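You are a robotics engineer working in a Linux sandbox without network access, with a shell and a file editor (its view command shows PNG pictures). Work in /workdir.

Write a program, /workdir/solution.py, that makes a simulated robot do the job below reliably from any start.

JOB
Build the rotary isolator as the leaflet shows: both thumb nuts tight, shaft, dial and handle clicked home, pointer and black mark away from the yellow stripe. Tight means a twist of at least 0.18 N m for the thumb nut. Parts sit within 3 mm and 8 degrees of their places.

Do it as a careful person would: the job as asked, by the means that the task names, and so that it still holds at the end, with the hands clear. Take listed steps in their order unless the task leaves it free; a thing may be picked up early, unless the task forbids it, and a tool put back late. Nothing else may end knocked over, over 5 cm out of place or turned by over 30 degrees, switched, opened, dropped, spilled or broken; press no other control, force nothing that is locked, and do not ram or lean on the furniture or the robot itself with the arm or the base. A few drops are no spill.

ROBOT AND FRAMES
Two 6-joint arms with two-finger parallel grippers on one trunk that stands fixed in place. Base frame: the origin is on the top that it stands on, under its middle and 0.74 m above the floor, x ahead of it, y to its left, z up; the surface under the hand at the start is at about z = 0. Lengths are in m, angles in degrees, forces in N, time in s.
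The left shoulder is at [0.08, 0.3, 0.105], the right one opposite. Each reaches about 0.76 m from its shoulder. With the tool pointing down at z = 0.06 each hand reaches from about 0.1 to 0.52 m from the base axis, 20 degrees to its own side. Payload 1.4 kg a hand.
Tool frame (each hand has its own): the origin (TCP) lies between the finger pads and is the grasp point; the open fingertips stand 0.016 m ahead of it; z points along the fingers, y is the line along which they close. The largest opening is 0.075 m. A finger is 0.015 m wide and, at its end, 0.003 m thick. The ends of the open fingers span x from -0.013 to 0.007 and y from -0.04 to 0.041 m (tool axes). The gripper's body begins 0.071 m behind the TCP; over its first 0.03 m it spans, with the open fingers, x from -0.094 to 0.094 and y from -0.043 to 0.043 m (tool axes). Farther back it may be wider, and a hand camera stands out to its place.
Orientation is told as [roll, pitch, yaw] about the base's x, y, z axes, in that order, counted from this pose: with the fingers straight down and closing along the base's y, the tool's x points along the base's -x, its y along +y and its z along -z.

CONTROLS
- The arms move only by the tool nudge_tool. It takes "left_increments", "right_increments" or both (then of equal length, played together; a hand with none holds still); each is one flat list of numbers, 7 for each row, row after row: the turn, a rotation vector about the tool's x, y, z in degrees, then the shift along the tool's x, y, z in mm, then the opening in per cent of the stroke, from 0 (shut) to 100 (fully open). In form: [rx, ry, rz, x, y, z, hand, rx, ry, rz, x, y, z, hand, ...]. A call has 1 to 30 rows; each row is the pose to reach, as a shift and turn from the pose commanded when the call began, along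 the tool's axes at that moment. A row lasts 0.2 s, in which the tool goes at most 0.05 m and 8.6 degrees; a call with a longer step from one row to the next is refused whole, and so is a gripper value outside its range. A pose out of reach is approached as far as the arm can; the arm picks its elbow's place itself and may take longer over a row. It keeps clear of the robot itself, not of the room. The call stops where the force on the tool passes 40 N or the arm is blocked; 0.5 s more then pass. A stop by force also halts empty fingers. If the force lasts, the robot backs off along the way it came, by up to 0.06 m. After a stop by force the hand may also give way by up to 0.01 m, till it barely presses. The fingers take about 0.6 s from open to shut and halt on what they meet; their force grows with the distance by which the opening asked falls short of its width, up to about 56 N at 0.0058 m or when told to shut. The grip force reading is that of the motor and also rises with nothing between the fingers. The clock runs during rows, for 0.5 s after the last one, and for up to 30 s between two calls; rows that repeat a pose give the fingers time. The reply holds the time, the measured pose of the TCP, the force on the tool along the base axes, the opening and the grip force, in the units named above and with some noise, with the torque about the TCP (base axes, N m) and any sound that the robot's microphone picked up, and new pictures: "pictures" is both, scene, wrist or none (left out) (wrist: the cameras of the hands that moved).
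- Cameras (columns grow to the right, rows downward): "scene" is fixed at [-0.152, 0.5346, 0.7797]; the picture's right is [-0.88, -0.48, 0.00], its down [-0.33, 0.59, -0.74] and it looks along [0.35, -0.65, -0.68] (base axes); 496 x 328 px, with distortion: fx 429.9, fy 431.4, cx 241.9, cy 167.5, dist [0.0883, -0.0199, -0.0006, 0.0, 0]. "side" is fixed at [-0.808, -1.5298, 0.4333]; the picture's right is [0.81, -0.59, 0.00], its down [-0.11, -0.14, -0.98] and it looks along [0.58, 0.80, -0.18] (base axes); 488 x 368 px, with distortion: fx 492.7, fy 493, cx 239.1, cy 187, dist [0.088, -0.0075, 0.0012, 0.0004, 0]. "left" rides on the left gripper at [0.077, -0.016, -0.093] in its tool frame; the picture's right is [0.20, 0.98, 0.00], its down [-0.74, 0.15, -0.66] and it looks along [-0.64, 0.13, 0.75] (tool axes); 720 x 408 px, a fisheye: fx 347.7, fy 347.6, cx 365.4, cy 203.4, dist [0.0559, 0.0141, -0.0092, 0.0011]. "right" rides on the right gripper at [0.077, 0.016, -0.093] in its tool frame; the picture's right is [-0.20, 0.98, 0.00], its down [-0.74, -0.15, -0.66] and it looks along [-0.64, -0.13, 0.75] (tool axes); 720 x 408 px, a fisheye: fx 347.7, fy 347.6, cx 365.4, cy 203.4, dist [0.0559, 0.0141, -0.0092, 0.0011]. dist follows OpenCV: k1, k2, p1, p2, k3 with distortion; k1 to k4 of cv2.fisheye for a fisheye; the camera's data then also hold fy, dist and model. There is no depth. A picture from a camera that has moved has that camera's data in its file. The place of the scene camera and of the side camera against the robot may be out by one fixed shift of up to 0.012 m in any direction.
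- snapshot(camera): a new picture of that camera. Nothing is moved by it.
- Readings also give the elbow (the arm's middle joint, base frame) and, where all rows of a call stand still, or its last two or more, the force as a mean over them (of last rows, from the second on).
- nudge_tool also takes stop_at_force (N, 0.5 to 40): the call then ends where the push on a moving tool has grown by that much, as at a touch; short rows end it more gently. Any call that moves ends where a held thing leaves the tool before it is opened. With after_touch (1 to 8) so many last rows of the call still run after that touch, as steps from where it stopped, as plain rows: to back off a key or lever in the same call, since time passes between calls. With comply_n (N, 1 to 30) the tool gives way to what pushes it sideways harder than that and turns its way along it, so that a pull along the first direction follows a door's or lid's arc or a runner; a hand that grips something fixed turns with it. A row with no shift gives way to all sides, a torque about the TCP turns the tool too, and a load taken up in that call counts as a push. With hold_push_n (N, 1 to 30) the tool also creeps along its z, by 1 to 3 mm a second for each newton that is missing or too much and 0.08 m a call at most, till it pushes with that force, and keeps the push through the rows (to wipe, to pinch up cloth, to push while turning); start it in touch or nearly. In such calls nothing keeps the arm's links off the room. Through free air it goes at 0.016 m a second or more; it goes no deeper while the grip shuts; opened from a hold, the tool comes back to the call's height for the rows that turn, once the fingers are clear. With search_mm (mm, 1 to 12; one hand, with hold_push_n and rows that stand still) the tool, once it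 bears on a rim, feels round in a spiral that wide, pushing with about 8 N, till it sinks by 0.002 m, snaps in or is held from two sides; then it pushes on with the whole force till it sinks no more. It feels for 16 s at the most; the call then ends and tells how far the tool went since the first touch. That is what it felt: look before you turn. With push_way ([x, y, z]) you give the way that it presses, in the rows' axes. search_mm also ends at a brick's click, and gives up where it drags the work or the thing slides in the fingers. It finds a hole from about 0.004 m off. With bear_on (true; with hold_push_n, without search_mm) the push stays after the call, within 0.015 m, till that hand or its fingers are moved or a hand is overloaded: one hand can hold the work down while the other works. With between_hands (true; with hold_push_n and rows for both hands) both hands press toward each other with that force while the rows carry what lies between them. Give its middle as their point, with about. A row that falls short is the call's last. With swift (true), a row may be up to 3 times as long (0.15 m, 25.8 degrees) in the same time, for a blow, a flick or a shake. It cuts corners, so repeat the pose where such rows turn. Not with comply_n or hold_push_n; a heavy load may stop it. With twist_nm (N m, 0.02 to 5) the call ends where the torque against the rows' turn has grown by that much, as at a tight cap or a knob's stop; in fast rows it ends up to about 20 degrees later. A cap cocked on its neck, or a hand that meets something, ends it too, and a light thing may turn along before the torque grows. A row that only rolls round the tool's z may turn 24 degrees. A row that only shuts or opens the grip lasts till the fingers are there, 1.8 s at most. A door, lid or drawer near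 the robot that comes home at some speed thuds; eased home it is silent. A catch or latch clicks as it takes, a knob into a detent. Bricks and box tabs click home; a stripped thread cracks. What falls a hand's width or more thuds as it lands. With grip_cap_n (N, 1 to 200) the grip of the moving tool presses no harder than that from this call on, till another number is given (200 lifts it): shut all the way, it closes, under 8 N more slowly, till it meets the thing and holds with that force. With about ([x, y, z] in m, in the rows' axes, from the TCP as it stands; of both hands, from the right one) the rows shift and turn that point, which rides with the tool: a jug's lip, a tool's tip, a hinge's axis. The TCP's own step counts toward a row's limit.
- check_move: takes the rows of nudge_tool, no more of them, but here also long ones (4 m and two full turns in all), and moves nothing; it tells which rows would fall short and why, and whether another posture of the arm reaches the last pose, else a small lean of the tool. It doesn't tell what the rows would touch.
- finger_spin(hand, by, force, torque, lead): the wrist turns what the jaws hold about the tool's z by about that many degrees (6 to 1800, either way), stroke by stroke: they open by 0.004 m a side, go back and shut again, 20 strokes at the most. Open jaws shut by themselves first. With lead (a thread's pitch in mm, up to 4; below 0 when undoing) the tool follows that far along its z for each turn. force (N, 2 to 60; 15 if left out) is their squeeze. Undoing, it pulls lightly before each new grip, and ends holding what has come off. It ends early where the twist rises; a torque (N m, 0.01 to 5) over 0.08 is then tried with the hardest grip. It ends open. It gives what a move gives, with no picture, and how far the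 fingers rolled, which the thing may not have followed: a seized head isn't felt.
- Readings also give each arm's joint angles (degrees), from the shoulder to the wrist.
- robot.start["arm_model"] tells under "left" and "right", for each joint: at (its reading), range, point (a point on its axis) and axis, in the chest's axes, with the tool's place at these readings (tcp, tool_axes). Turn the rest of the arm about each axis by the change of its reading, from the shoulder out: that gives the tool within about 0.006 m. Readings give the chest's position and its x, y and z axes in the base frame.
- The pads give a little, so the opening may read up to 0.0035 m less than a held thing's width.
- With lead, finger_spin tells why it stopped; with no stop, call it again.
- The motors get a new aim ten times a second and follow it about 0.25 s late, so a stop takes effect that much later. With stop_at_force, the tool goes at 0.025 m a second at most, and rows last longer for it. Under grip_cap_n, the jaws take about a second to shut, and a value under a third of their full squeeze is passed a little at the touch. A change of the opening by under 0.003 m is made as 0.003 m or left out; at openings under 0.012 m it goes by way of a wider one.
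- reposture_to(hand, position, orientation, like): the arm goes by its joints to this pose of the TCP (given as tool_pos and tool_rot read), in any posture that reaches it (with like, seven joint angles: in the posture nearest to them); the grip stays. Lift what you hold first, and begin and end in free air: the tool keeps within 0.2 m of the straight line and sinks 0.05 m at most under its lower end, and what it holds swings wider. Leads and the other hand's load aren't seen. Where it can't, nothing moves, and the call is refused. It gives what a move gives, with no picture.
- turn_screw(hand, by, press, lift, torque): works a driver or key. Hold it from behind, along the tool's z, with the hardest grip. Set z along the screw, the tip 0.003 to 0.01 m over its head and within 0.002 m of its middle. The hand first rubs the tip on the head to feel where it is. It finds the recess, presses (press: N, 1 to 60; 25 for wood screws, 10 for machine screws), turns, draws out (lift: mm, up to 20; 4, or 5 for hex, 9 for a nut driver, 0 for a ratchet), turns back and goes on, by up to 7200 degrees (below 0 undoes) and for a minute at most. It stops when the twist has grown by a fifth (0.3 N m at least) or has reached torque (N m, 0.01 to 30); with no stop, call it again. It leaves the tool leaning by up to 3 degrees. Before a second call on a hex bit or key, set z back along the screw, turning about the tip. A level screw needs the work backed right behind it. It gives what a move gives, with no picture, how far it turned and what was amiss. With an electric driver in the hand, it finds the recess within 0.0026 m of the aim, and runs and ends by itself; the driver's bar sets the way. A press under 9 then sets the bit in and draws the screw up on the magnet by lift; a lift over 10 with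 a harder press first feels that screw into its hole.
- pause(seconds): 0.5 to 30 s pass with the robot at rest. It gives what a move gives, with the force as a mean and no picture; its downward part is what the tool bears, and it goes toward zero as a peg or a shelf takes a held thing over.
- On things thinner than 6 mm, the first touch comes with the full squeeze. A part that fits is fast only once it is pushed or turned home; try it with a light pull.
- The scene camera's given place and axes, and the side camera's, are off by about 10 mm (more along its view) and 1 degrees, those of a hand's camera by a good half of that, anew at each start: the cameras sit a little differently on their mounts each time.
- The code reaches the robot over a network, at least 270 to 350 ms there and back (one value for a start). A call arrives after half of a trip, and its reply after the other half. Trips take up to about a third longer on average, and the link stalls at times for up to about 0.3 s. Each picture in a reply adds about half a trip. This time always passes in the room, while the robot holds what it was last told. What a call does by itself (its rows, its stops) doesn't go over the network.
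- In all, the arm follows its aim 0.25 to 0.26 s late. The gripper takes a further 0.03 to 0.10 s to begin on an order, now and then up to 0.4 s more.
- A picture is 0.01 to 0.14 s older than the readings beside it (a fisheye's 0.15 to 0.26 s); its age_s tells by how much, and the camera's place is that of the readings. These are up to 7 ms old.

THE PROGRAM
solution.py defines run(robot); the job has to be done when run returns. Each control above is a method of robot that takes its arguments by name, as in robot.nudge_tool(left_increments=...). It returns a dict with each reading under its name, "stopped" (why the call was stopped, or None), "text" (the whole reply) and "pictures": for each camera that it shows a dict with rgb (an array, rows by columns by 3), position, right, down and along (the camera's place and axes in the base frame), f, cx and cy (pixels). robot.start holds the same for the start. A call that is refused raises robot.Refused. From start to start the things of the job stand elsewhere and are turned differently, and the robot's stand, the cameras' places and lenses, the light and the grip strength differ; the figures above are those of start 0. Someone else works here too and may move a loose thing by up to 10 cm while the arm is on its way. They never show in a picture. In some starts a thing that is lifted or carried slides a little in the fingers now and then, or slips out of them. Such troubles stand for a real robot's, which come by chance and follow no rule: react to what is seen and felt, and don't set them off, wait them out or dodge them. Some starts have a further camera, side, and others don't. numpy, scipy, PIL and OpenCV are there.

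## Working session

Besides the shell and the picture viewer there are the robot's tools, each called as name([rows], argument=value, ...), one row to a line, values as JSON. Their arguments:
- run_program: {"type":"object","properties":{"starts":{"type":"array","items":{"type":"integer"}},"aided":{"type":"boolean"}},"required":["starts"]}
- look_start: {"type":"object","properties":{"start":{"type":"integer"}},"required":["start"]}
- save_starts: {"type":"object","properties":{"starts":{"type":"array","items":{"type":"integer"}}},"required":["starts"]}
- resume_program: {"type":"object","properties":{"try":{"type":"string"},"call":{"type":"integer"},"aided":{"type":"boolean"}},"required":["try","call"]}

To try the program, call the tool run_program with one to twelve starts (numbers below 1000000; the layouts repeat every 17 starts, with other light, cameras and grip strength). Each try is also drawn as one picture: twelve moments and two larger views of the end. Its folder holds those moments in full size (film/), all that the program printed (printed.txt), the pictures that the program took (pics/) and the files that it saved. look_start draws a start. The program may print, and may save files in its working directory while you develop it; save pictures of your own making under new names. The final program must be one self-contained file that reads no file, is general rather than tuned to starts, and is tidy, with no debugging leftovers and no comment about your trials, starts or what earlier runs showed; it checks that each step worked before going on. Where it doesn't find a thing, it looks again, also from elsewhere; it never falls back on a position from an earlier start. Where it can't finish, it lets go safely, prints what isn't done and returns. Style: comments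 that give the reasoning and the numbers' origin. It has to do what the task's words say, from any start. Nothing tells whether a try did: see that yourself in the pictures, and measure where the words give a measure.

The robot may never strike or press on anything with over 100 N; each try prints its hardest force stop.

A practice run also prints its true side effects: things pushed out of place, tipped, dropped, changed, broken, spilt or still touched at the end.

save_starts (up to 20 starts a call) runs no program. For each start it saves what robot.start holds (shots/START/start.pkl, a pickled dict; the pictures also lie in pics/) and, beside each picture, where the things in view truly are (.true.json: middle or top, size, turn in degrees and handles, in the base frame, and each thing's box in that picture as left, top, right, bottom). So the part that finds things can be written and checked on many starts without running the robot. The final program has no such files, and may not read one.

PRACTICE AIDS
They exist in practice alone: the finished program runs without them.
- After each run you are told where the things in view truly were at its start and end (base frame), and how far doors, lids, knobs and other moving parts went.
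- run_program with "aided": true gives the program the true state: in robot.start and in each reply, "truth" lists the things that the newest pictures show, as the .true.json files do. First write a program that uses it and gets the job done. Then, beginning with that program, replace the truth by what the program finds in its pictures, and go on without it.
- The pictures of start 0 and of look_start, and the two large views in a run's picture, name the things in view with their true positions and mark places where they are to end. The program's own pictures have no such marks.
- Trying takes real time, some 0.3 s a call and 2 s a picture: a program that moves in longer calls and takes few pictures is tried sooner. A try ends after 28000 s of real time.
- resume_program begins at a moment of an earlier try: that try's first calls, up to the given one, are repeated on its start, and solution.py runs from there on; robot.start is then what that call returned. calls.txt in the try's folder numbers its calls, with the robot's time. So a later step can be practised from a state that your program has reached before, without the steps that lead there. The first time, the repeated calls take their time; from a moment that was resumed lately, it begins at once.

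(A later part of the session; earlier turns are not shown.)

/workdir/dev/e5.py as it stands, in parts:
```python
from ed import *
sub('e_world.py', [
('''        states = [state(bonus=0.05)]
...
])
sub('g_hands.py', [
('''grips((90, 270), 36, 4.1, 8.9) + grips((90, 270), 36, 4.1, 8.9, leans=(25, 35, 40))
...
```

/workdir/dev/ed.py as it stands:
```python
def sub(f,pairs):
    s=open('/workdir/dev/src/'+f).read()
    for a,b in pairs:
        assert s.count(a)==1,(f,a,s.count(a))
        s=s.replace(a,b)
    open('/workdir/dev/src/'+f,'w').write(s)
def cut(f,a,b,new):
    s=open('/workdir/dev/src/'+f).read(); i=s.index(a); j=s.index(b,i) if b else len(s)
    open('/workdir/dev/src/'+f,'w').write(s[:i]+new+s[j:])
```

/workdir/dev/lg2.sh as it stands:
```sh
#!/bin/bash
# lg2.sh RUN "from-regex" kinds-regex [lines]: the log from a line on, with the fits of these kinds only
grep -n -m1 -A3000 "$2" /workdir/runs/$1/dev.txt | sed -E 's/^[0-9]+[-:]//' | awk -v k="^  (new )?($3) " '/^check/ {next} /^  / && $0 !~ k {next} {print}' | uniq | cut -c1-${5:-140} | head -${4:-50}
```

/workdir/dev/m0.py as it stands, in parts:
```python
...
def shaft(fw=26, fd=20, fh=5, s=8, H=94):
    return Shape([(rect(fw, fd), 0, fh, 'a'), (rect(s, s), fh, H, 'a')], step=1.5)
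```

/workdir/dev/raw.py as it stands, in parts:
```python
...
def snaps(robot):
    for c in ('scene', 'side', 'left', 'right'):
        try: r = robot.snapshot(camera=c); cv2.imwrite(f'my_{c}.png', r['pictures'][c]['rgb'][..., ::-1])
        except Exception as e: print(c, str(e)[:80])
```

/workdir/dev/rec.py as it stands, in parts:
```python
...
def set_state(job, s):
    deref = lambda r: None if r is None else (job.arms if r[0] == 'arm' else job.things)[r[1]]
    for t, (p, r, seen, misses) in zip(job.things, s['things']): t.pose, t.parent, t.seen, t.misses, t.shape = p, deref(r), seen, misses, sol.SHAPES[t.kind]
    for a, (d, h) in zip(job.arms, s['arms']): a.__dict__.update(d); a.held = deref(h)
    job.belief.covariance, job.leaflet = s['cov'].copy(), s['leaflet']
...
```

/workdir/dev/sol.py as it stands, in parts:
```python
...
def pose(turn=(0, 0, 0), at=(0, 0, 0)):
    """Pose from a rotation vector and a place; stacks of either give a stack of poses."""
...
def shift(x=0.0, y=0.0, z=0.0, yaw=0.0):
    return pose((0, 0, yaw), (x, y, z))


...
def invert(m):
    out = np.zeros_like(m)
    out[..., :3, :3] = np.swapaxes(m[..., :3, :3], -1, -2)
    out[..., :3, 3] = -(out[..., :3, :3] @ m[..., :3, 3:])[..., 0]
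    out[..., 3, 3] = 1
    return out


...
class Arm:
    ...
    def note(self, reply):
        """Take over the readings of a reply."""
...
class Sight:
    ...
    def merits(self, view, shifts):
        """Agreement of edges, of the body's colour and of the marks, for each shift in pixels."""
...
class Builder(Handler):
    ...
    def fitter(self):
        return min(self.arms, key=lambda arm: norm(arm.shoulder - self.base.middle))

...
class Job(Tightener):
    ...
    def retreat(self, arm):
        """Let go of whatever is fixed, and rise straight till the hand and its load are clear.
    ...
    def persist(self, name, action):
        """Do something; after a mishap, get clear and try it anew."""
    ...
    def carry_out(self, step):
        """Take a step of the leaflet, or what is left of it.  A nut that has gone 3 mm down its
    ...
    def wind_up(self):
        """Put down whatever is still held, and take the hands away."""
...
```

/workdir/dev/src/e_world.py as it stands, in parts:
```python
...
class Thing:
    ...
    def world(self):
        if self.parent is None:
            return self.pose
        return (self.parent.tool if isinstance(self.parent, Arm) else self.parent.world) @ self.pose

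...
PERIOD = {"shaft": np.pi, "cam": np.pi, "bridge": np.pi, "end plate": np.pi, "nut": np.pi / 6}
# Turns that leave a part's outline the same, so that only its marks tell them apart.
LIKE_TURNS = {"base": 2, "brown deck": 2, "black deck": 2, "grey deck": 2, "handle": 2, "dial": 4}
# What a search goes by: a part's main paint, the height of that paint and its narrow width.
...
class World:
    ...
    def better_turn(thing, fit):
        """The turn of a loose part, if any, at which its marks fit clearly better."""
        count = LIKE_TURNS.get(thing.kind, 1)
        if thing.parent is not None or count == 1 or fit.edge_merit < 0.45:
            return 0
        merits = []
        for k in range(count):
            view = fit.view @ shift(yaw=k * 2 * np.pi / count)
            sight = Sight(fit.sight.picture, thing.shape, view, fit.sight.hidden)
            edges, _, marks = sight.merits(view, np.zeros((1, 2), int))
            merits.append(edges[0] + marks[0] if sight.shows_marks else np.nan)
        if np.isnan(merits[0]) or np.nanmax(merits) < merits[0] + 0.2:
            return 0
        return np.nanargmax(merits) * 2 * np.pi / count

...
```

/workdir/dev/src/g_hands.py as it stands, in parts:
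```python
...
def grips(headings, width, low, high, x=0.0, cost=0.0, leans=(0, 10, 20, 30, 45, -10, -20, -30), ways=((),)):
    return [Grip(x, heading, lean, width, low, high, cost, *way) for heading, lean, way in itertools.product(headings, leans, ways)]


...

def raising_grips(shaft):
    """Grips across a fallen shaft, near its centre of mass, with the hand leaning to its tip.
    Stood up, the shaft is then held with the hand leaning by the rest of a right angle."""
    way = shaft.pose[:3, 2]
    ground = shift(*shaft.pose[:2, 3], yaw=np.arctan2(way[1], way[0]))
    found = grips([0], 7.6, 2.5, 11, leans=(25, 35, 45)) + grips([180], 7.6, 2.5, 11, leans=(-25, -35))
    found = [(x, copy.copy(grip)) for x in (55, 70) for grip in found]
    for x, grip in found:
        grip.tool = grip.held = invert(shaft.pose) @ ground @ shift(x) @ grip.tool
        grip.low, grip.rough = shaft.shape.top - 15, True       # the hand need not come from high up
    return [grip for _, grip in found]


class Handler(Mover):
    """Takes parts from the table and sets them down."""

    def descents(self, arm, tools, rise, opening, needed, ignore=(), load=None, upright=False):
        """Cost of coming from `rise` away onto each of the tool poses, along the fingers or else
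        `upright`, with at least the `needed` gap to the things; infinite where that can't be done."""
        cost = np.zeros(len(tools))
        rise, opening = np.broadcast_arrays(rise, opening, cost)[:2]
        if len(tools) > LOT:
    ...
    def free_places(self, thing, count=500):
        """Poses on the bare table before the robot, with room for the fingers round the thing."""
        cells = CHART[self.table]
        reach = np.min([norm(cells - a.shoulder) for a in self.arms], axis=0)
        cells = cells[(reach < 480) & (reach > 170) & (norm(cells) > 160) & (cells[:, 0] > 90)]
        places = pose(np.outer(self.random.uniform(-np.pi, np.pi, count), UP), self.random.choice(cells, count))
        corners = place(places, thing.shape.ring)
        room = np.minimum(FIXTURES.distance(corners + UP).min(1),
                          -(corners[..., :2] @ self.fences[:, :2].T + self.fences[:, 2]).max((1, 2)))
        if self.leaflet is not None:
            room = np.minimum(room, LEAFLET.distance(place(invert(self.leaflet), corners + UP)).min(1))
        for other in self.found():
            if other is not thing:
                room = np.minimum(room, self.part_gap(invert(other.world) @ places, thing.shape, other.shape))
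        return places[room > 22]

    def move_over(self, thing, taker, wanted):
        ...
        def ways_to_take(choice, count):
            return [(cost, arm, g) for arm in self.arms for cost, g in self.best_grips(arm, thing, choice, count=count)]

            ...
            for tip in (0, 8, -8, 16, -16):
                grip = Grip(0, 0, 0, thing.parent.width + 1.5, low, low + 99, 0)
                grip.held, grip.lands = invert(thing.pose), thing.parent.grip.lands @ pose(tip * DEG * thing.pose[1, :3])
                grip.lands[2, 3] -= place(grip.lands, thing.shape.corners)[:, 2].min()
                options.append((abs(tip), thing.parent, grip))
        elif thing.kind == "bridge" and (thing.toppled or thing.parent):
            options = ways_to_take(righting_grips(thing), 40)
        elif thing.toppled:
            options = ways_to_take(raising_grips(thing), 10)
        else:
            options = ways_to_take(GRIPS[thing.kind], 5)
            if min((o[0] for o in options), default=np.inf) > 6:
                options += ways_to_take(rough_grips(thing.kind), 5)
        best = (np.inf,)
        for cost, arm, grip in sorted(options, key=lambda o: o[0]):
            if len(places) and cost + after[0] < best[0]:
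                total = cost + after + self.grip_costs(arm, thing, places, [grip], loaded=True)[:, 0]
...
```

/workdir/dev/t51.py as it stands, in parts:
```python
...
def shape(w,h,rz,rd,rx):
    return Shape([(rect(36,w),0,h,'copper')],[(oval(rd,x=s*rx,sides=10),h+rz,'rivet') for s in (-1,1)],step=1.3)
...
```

```bash
cd /workdir/dev; cat > /tmp/e3.py <<'E'
from ed import *
sub('e_world.py', [
('''# Turns that leave a part's outline the same, so that only its marks tell them apart.
LIKE_TURNS = {"base": 2, "brown deck": 2, "black deck": 2, "grey deck": 2, "handle": 2, "dial": 4}''',
'''# Turns that leave a part's outline the same, so that only its marks (the shaft: its foot) tell them apart.
LIKE_TURNS = {"base": 2, "brown deck": 2, "black deck": 2, "grey deck": 2, "handle": 2, "dial": 4, "shaft": 4}'''),
('''        merits = []
        for k in range(count):''', '''        merits, plain = [], thing.kind == "shaft"
        for k in range(count):'''),
('if sight.shows_marks else np.nan)', 'if sight.shows_marks or plain else np.nan)'),
('np.nanmax(merits) < merits[0] + 0.2:', 'np.nanmax(merits) < merits[0] + (0.06 if plain else 0.2):'),
])
E
PYTHONPATH=. python /tmp/e3.py && bash build.sh; cat >> exps.py <<'E'
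def dropped(job, R):
    """from the call at which the shaft fell"""
    import snap
    rec.set_state(job, snap.snaps('043_start86')[27][3])
    for a in job.arms: a.note(R.start)
    job.fitter.command, job.fitter.width = 0, 7.0
    job.retreat(job.fitter)
    for step in job.steps[:2]:
        job.persist(step.kind, lambda: job.carry_out(step)); job.done += 1
    job.wind_up()
E
echo '{"ck":"043_start86/ck_e.pkl","exp":"dropped"}' > cfg.json; grep -E "^PIC 2[678] " ../runs/043_start86/dev.txt; cat ../solution.py
```

```text
PIC 26 call 66
PIC 27 call 70
PIC 28 call 74
import sys; sys.path.insert(0,'/workdir/dev')
from drive import run
```

resume_program(try="043_start86", call=72)

```text
start 86: the program ran to its end; ended at 245 s after 3 calls; force stops 0; side effects: none; picture: runs/044_start86/film.png
truly, at the start (base frame, m): contact deck middle [0.194, 0.112, 0.008], turned -102.0 degrees; contact bridge middle [0.158, -0.168, 0.005], turned -44.0 degrees; switch cam middle [0.169, -0.092, 0.006], turned -11.0 degrees; contact deck middle [-0.006, -0.199, 0.008], turned 61.0 degrees; contact bridge middle [0.349, -0.411, 0.005], turned -92.0 degrees; switch cam middle [0.358, -0.302, 0.006], turned -78.0 degrees; contact deck middle [0.075, 0.069, 0.008], turned -65.0 degrees; contact bridge middle [0.246, -0.303, 0.005], turned -87.0 degrees; switch cam middle [0.479, -0.467, 0.006], turned -140.0 degrees; end plate middle [0.23, -0.034, 0.007], turned -15.0 degrees; square shaft middle [0.185, -0.245, 0.047], turned -10.0 degrees; thumb nut middle [0.534, -0.313, 0.007], turned 93.0 degrees; thumb nut middle [0.584, -0.367, 0.007], turned -135.0 degrees; dial plate middle [0.439, -0.259, 0.012], turned -12.0 degrees; switch handle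 middle [0.445, -0.593, 0.015], turned -141.0 degrees; isolator base middle [0.315, -0.18, 0.042], turned -45.0 degrees
truly, at the end (base frame, m): contact deck middle [0.194, 0.112, 0.008], turned -102.0 degrees; contact bridge middle [0.158, -0.168, 0.005], turned -44.0 degrees; switch cam middle [0.169, -0.092, 0.006], turned -11.0 degrees; contact deck middle [-0.006, -0.199, 0.008], turned 61.0 degrees; contact bridge middle [0.349, -0.411, 0.005], turned -92.0 degrees; switch cam middle [0.358, -0.302, 0.006], turned -78.0 degrees; contact deck middle [0.075, 0.069, 0.008], turned -65.0 degrees; contact bridge middle [0.246, -0.303, 0.005], turned -87.0 degrees; switch cam middle [0.479, -0.467, 0.006], turned -140.0 degrees; end plate middle [0.23, -0.034, 0.007], turned -15.0 degrees; square shaft middle [0.214, -0.215, 0.009], turned -138.0 degrees; thumb nut middle [0.534, -0.313, 0.007], turned 93.0 degrees; thumb nut middle [0.584, -0.367, 0.007], turned -135.0 degrees; dial plate middle [0.439, -0.259, 0.012], turned -12.0 degrees; switch handle middle [0.445, -0.593, 0.015], turned -141.0 degrees; isolator base middle [0.315, -0.18, 0.042], turned -45.0 degrees
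shaft: no hand can get at the shaft
shaft: no hand can get at the shaft
shaft: no hand can get at the shaft
shaft: no hand can get at the shaft
shaft: no hand can get at the shaft
shaft: no hand can get at the shaft
shaft: no hand can get at the shaft
shaft: no hand can get at the shaft
shaft: no hand can get at the shaft
shaft: no hand can get at the shaft
shaft: no hand can get at the shaft
shaft: no hand can get at the shaft
shaft: no hand can get at the shaft
shaft: no hand can get at the shaft
shaft: no hand can get at the shaft
shaft: no hand can get at the shaft
STOP 16 tries at the shaft failed
done 0 cpu 62 wall 71 MB 330
```

```bash
cd /workdir/dev; cat > /tmp/e4.py <<'E'
from ed import *
cut('g_hands.py', 'def raising_grips', 'class Handler', '''def raising_grips(shaft):
    """Grips across a fallen shaft, near its centre of mass.  With the hand leaning to its tip it
    can be stood up, the hand then leaning by the rest of a right angle; or else it is laid elsewhere."""
    way, found = shaft.pose[:3, 2], []
    lying = shift(-45) @ invert(shift(*shaft.pose[:2, 3], yaw=np.arctan2(way[1], way[0]))) @ shaft.pose
    for x, (lands, cost) in itertools.product((-12, 8, 25), ((pose(), 0), (lying, 6))):
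        for grip in grips((0, 180), 7.6, 2.5, 11, x, cost, leans=(-35, -25, -12, 0, 12, 25, 35, 45)):
            grip.tool = grip.held = invert(lying) @ grip.tool
            grip.lands, grip.rough, grip.low = lands, True, shaft.shape.top - 15    # it is reached from low down
            found += [grip] * int((lands @ grip.held)[2, 2] < -0.4)
    return found


''')
sub('g_hands.py', [('ways_to_take(raising_grips(thing), 10)', 'ways_to_take(raising_grips(thing), 40)'),
('''        return places[room > 22]''', '''        return places[room > 22 + 40 * (thing.kind == "shaft" and thing.world[2, 2] < 0.5)]''')])
E
PYTHONPATH=. python /tmp/e4.py && bash build.sh
```

```text
(no output)
```

resume_program(try="043_start86", call=72)

```text
start 86: the program ran to its end; ended at 391 s after 79 calls; force stops 0; side effects: none; picture: runs/045_start86/film.png
truly, at the start (base frame, m): contact deck middle [0.194, 0.112, 0.008], turned -102.0 degrees; contact bridge middle [0.158, -0.168, 0.005], turned -44.0 degrees; switch cam middle [0.169, -0.092, 0.006], turned -11.0 degrees; contact deck middle [-0.006, -0.199, 0.008], turned 61.0 degrees; contact bridge middle [0.349, -0.411, 0.005], turned -92.0 degrees; switch cam middle [0.358, -0.302, 0.006], turned -78.0 degrees; contact deck middle [0.075, 0.069, 0.008], turned -65.0 degrees; contact bridge middle [0.246, -0.303, 0.005], turned -87.0 degrees; switch cam middle [0.479, -0.467, 0.006], turned -140.0 degrees; end plate middle [0.23, -0.034, 0.007], turned -15.0 degrees; square shaft middle [0.185, -0.245, 0.047], turned -10.0 degrees; thumb nut middle [0.534, -0.313, 0.007], turned 93.0 degrees; thumb nut middle [0.584, -0.367, 0.007], turned -135.0 degrees; dial plate middle [0.439, -0.259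, 0.012], turned -12.0 degrees; switch handle middle [0.445, -0.593, 0.015], turned -141.0 degrees; isolator base middle [0.315, -0.18, 0.042], turned -45.0 degrees
truly, at the end (base frame, m): contact deck middle [0.315, -0.18, 0.024], turned -45.0 degrees; contact bridge middle [0.158, -0.168, 0.005], turned -44.0 degrees; switch cam middle [0.169, -0.092, 0.006], turned -11.0 degrees; contact deck middle [-0.006, -0.199, 0.008], turned 61.0 degrees; contact bridge middle [0.349, -0.411, 0.005], turned -92.0 degrees; switch cam middle [0.358, -0.302, 0.006], turned -78.0 degrees; contact deck middle [0.075, 0.069, 0.008], turned -65.0 degrees; contact bridge middle [0.246, -0.303, 0.005], turned -87.0 degrees; switch cam middle [0.479, -0.467, 0.006], turned -140.0 degrees; end plate middle [0.23, -0.034, 0.007], turned -15.0 degrees; square shaft middle [0.315, -0.18, 0.057], turned -45.0 degrees; thumb nut middle [0.534, -0.313, 0.007], turned 93.0 degrees; thumb nut middle [0.584, -0.367, 0.007], turned -135.0 degrees; dial plate middle [0.439, -0.259, 0.012], turned -12.0 degrees; switch handle middle [0.445, -0.593, 0.015], turned -141.0 degrees; isolator base middle [0.315, -0.18, 0.042], turned -45.0 degrees
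done 2 cpu 12 wall 199 MB 423
```

```bash
cd /workdir; bash dev/lg2.sh 045_start86 "^STEP" "shaft" 200 | grep -vE "^settle|^PIC" | head -44
```

```text
STEP  shaft 0
  shaft          r m=0.79 e=0.72 b=0.94 k=0.75 n=107 r=161 0.92 0.47
held  [  -0.18   -0.01   48.05 -126.93 -126.89    1.31]
at  [ 1.29  0.94 84.79  0.66 -0.44  0.  ]
  shaft          r m=0.80 e=0.73 b=0.94 k=0.75 n=107 r=161 0.77 0.47
held  [  -0.19   -0.05   48.16 -126.85 -126.88    1.49]
sink  [0.07 0.03 2.11] [-0.4  1.   1.2] None
held  [  -0.19   -0.05   48.16 -126.85 -126.88    1.49]
sink  [ 0.07 -0.29  0.11] [ 0.3 -0.6  0.9] None
held  [  -0.19   -0.05   48.16 -126.85 -126.88    1.49]
at  [-0.31  0.01  2.11 -0.16  0.07  0.  ]
sink  [-0.03 -0.09  1.6 ] [-0.3 -0.6  1.6] None
held  [  -0.19   -0.05   48.16 -126.85 -126.88    1.49]
sink  [ 0.18 -0.1   0.91] [0.7 0.5 4.6] None
held  [  -0.19   -0.05   48.16 -126.85 -126.88    1.49]
at  [-0.25 -0.2   0.91 -0.16  0.07  0.  ]
press  4 [ 0.1  -0.4  -0.29] [ 0.4 -0.3  6.1] 
CALL 73 255.3 heard: snap
press  7 [-0.58  0.29 -2.01] [ 3.   1.9 14.5] heard: snap
  shaft          r m=0.70 e=0.68 b=0.77 k=0.62 n=118 r=178 1.84 0.52
  shaft          r m=0.64 e=0.62 b=0.71 k=0.57 n=148 r=241 5.57 0.65
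fitted  True [ 0.07 -0.27  0.19  0.18 -0.23 -0.44] []
STEP  brown deck 0
fetch  brown deck
move  brown deck left (-37, 0, -10, 0, 0, 0) 4.82 [277.  59.] -4.07
shut  55.6 50.3
slides  [0.76 0.73 0.71]
held  [ 34.28   0.43  27.1  178.93   0.52  15.86]
held  [ 34.4    0.2   26.89 178.91  -0.12  15.04]
sink  [ 1.52 -0.53  1.05] [-1.1 -0.6  3.8] None
held  [ 34.4    0.2   26.89 178.91  -0.12  15.04]
sink  [ 2.43 -1.04  0.69] [-2.6  2.4  7.3] None
held  [ 34.4    0.2   26.89 178.91  -0.12  15.04]
fetch  brown deck ((-37, 0, -20, 0, 0, 0), np.float64(2.1))
shut  55.4 50.3
slides  [0.77 0.72 0.72]
held  [  29.54   -0.07   36.12 -177.04   -0.28  -30.37]
  shaft          r m=0.83 e=0.78 b=0.96 k=0.77 n=149 r=246 3.37 0.89
held  [  29.61   -0.04   35.98 -176.99   -0.21  -30.51]
at  [ -1.06  -0.6  102.03  -0.06   0.09   0.26]
held  [  29.64   -0.02   35.91 -176.97   -0.21  -30.55]
sink  [0.11 0.1  1.72] [-0.5 -0.6  1.1] None
held  [  29.64   -0.02   35.91 -176.97   -0.21  -30.55]
sink  [0.32 0.18 0.33] [-0.6 -0.6  0.7] None
```

View /workdir/runs/045_start86/film.png

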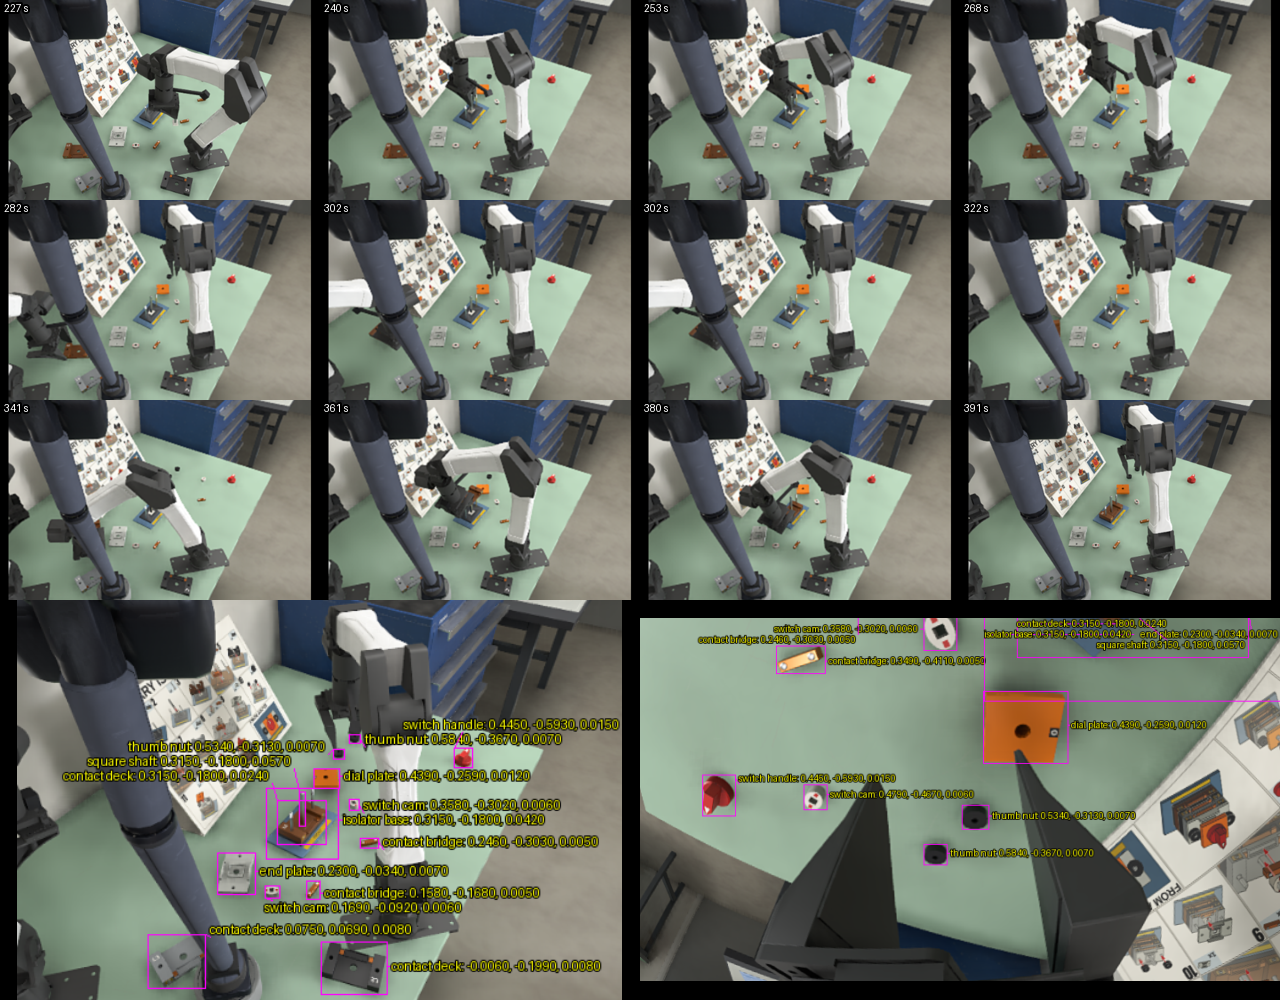

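```bash
cd /workdir/dev; sed -i "s/snap.snaps('043_start86')\[27\]\[3\]/snap.snaps('043_start86')[28][3]/; /    job.retreat(job.fitter)$/d" exps.py; tail -9 exps.py
```

```text
def dropped(job, R):
    """from the call at which the shaft fell"""
    import snap
    rec.set_state(job, snap.snaps('043_start86')[28][3])
    for a in job.arms: a.note(R.start)
    job.fitter.command, job.fitter.width = 0, 7.0
    for step in job.steps[:2]:
        job.persist(step.kind, lambda: job.carry_out(step)); job.done += 1
    job.wind_up()
```

resume_program(try="043_start86", call=74)

```text
start 86: the program ran to its end; ended at 281 s after 15 calls; force stops 0; side effects: none; picture: runs/046_start86/film.png
truly, at the start (base frame, m): contact deck middle [0.194, 0.112, 0.008], turned -102.0 degrees; contact bridge middle [0.158, -0.168, 0.005], turned -44.0 degrees; switch cam middle [0.169, -0.092, 0.006], turned -11.0 degrees; contact deck middle [-0.006, -0.199, 0.008], turned 61.0 degrees; contact bridge middle [0.349, -0.411, 0.005], turned -92.0 degrees; switch cam middle [0.358, -0.302, 0.006], turned -78.0 degrees; contact deck middle [0.075, 0.069, 0.008], turned -65.0 degrees; contact bridge middle [0.246, -0.303, 0.005], turned -87.0 degrees; switch cam middle [0.479, -0.467, 0.006], turned -140.0 degrees; end plate middle [0.23, -0.034, 0.007], turned -15.0 degrees; square shaft middle [0.185, -0.245, 0.047], turned -10.0 degrees; thumb nut middle [0.534, -0.313, 0.007], turned 93.0 degrees; thumb nut middle [0.584, -0.367, 0.007], turned -135.0 degrees; dial plate middle [0.439, -0.259, 0.012], turned -12.0 degrees; switch handle middle [0.445, -0.593, 0.015], turned -141.0 degrees; isolator base middle [0.315, -0.18, 0.042], turned -45.0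 degrees
truly, at the end (base frame, m): contact deck middle [0.194, 0.112, 0.008], turned -102.0 degrees; contact bridge middle [0.158, -0.168, 0.005], turned -44.0 degrees; switch cam middle [0.169, -0.092, 0.006], turned -11.0 degrees; contact deck middle [-0.006, -0.199, 0.008], turned 61.0 degrees; contact bridge middle [0.349, -0.411, 0.005], turned -92.0 degrees; switch cam middle [0.358, -0.302, 0.006], turned -78.0 degrees; contact deck middle [0.075, 0.069, 0.008], turned -65.0 degrees; contact bridge middle [0.246, -0.303, 0.005], turned -87.0 degrees; switch cam middle [0.479, -0.467, 0.006], turned -140.0 degrees; end plate middle [0.23, -0.034, 0.007], turned -15.0 degrees; square shaft middle [0.079, -0.137, 0.009], turned 140.0 degrees; thumb nut middle [0.534, -0.313, 0.007], turned 93.0 degrees; thumb nut middle [0.584, -0.367, 0.007], turned -135.0 degrees; dial plate middle [0.439, -0.259, 0.012], turned -12.0 degrees; switch handle middle [0.445, -0.593, 0.015], turned -141.0 degrees; isolator base middle [0.315, -0.18, 0.042], turned -45.0 degrees
shaft: the right arm was stopped: stopped in row 14 (right hand): the held thing left the tool; the commanded pose is now the measured one
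orkdir/dev/sol.py", line 1767, in descents
    q, back = arm.solve(tools)[0], rise[:, None] * (UP if upright else -tools[:, :3, 2])
              ~~~~~~~~~^^^^^^^
  File "/workdir/dev/sol.py", line 458, in solve
    q = self.descend_on(goals, q, 8)[0]
        ~~~~~~~~~~~~~~~^^^^^^^^^^^^^
  File "/workdir/dev/sol.py", line 439, in descend_on
    if np.abs(miss).max() < 0.02:
       ~~~~~~~~~~~~~~~~^^
    return umr_maximum(a, axis, None, out, keepdims, initial, where)
ValueError: zero-size array to reduction operation maximum which has no identity

done 0 cpu 16 wall 70 MB 407
```

```bash
cd /workdir; bash dev/lg2.sh 046_start86 "^STEP" "shaft" 200 | grep -vE "^settle" | head -44; cd dev;  export OMP_NUM_THREADS=1; python snap.py 046_start86 1,2,3,4
```

```text
STEP  shaft 0
PIC 0 call 58
  new shaft      r m=0.67 e=0.44 b=0.98 k=0.78 n=92 r=260 0.0 [ -56. -169.    0.]
  new shaft      r m=0.61 e=0.35 b=0.95 k=0.76 n=225 r=275 0.0 [ -56. -181.    0.]
  new shaft      r m=0.43 e=0.08 b=0.84 k=0.68 n=183 r=267 0.0 [-152. -208.    0.]
  new shaft      r m=0.48 e=0.19 b=0.85 k=0.68 n=210 r=288 0.0 [ -50. -310.    0.]
  new shaft      r m=0.49 e=0.22 b=0.83 k=0.66 n=210 r=274 0.0 [ -68. -289.    0.]
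PIC 1 call 60
  new shaft      r m=0.47 e=0.12 b=0.89 k=0.71 n=219 r=400 0.0 [-134. -220.    0.]
PIC 2 call 62
  new shaft      r m=0.63 e=0.37 b=0.97 k=0.78 n=102 r=240 0.0 [ 73. -13.   0.]
  new shaft      r m=0.53 e=0.21 b=0.94 k=0.75 n=107 r=229 0.0 [ 16. -40.   0.]
  new shaft      r m=0.44 e=0.18 b=0.76 k=0.61 n=124 r=269 0.0 [  55. -205.    0.]
CALL 64 259.7 stopped in row 14 (right hand): the held thing left the tool; the commanded pose is now the measured one
TROUBLE  the right arm was stopped: stopped in row 14 (right hand): the held thing left the tool; the commanded pose is now the measured one
STEP  shaft 1
PIC 3 call 67
  new shaft      r m=0.59 e=0.29 b=0.98 k=0.79 n=167 r=487 0.0 [469. 308.   0.]
  new shaft      r m=0.54 e=0.77 b=0.33 k=0.26 n=218 r=327 0.0 [  46. -118.    0.]
  new shaft      r m=0.58 e=0.26 b=0.98 k=0.78 n=167 r=491 0.0 [427. 347.   0.]
  new shaft      r m=0.54 e=0.77 b=0.33 k=0.26 n=218 r=326 0.0 [ 100. -157.    0.]
  new shaft      r m=0.56 e=0.23 b=0.96 k=0.77 n=227 r=546 0.0 [385. 392.   0.]
PIC 4 call 71
  new shaft      l m=0.68 e=0.72 b=0.69 k=0.55 n=212 r=414 1.1 [  46. -124.    0.]
  new shaft      l m=0.58 e=0.30 b=0.94 k=0.75 n=103 r=486 0.0 [  58. -202.    0.]
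  new shaft      l m=0.62 e=0.37 b=0.96 k=0.77 n=143 r=396 0.0 [100. 413.   0.]
5
```

View /workdir/v/a.png

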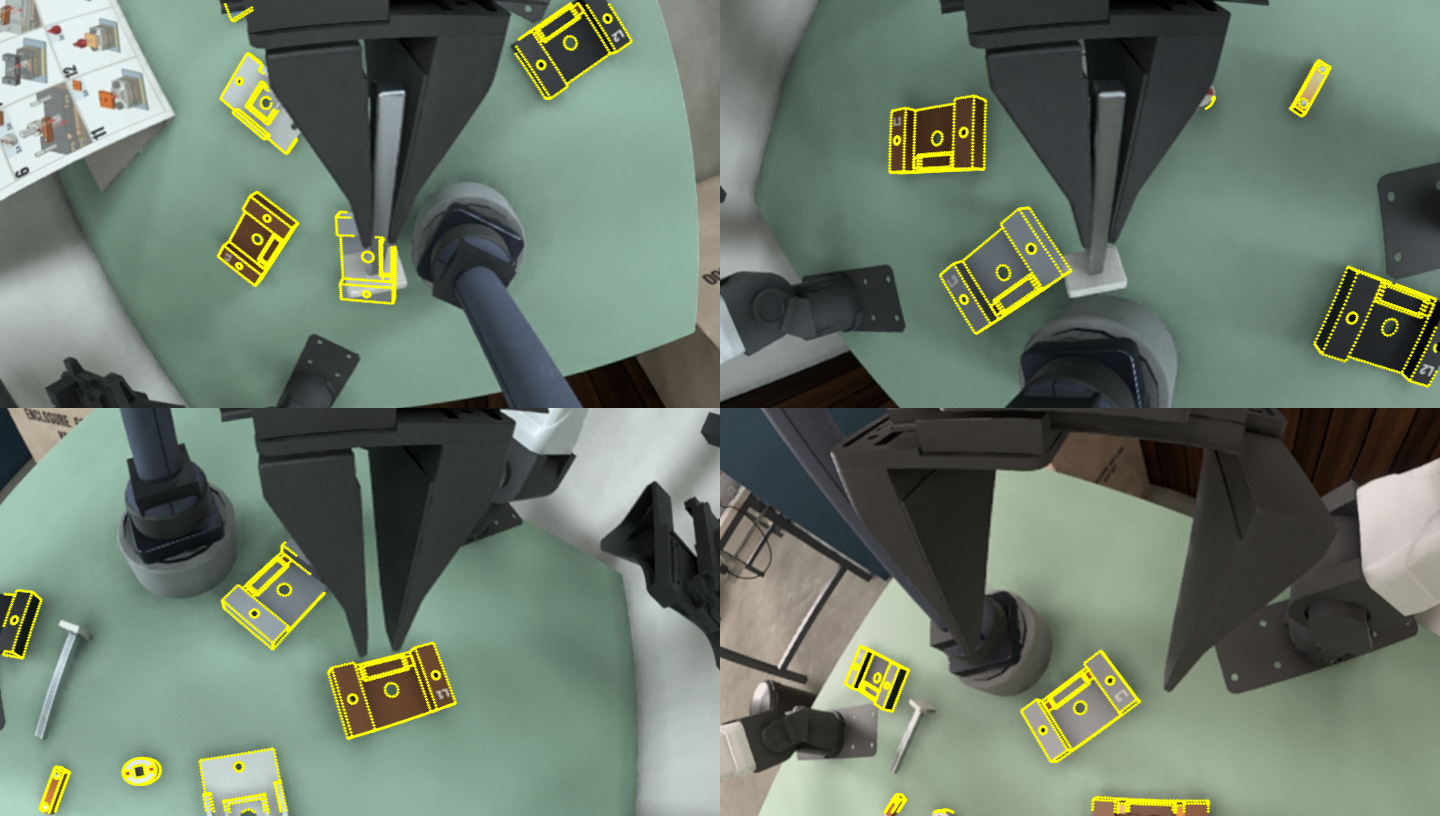

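```bash
cd /workdir/dev; cat cfg.json; wc -l src/*.py; ls /workdir | head -80
```

```text
{"ck":"043_start86/ck_e.pkl","exp":"dropped"}
   100 src/a_maths.py
   247 src/b_shapes.py
   205 src/c_arm.py
   235 src/d_picture.py
   490 src/e_world.py
   360 src/f_moves.py
   377 src/g_hands.py
   258 src/h_job.py
   115 src/i_nuts.py
    75 src/j_run.py
  2462 total
dev
pics
runs
shots
solution.py
start0
v
```

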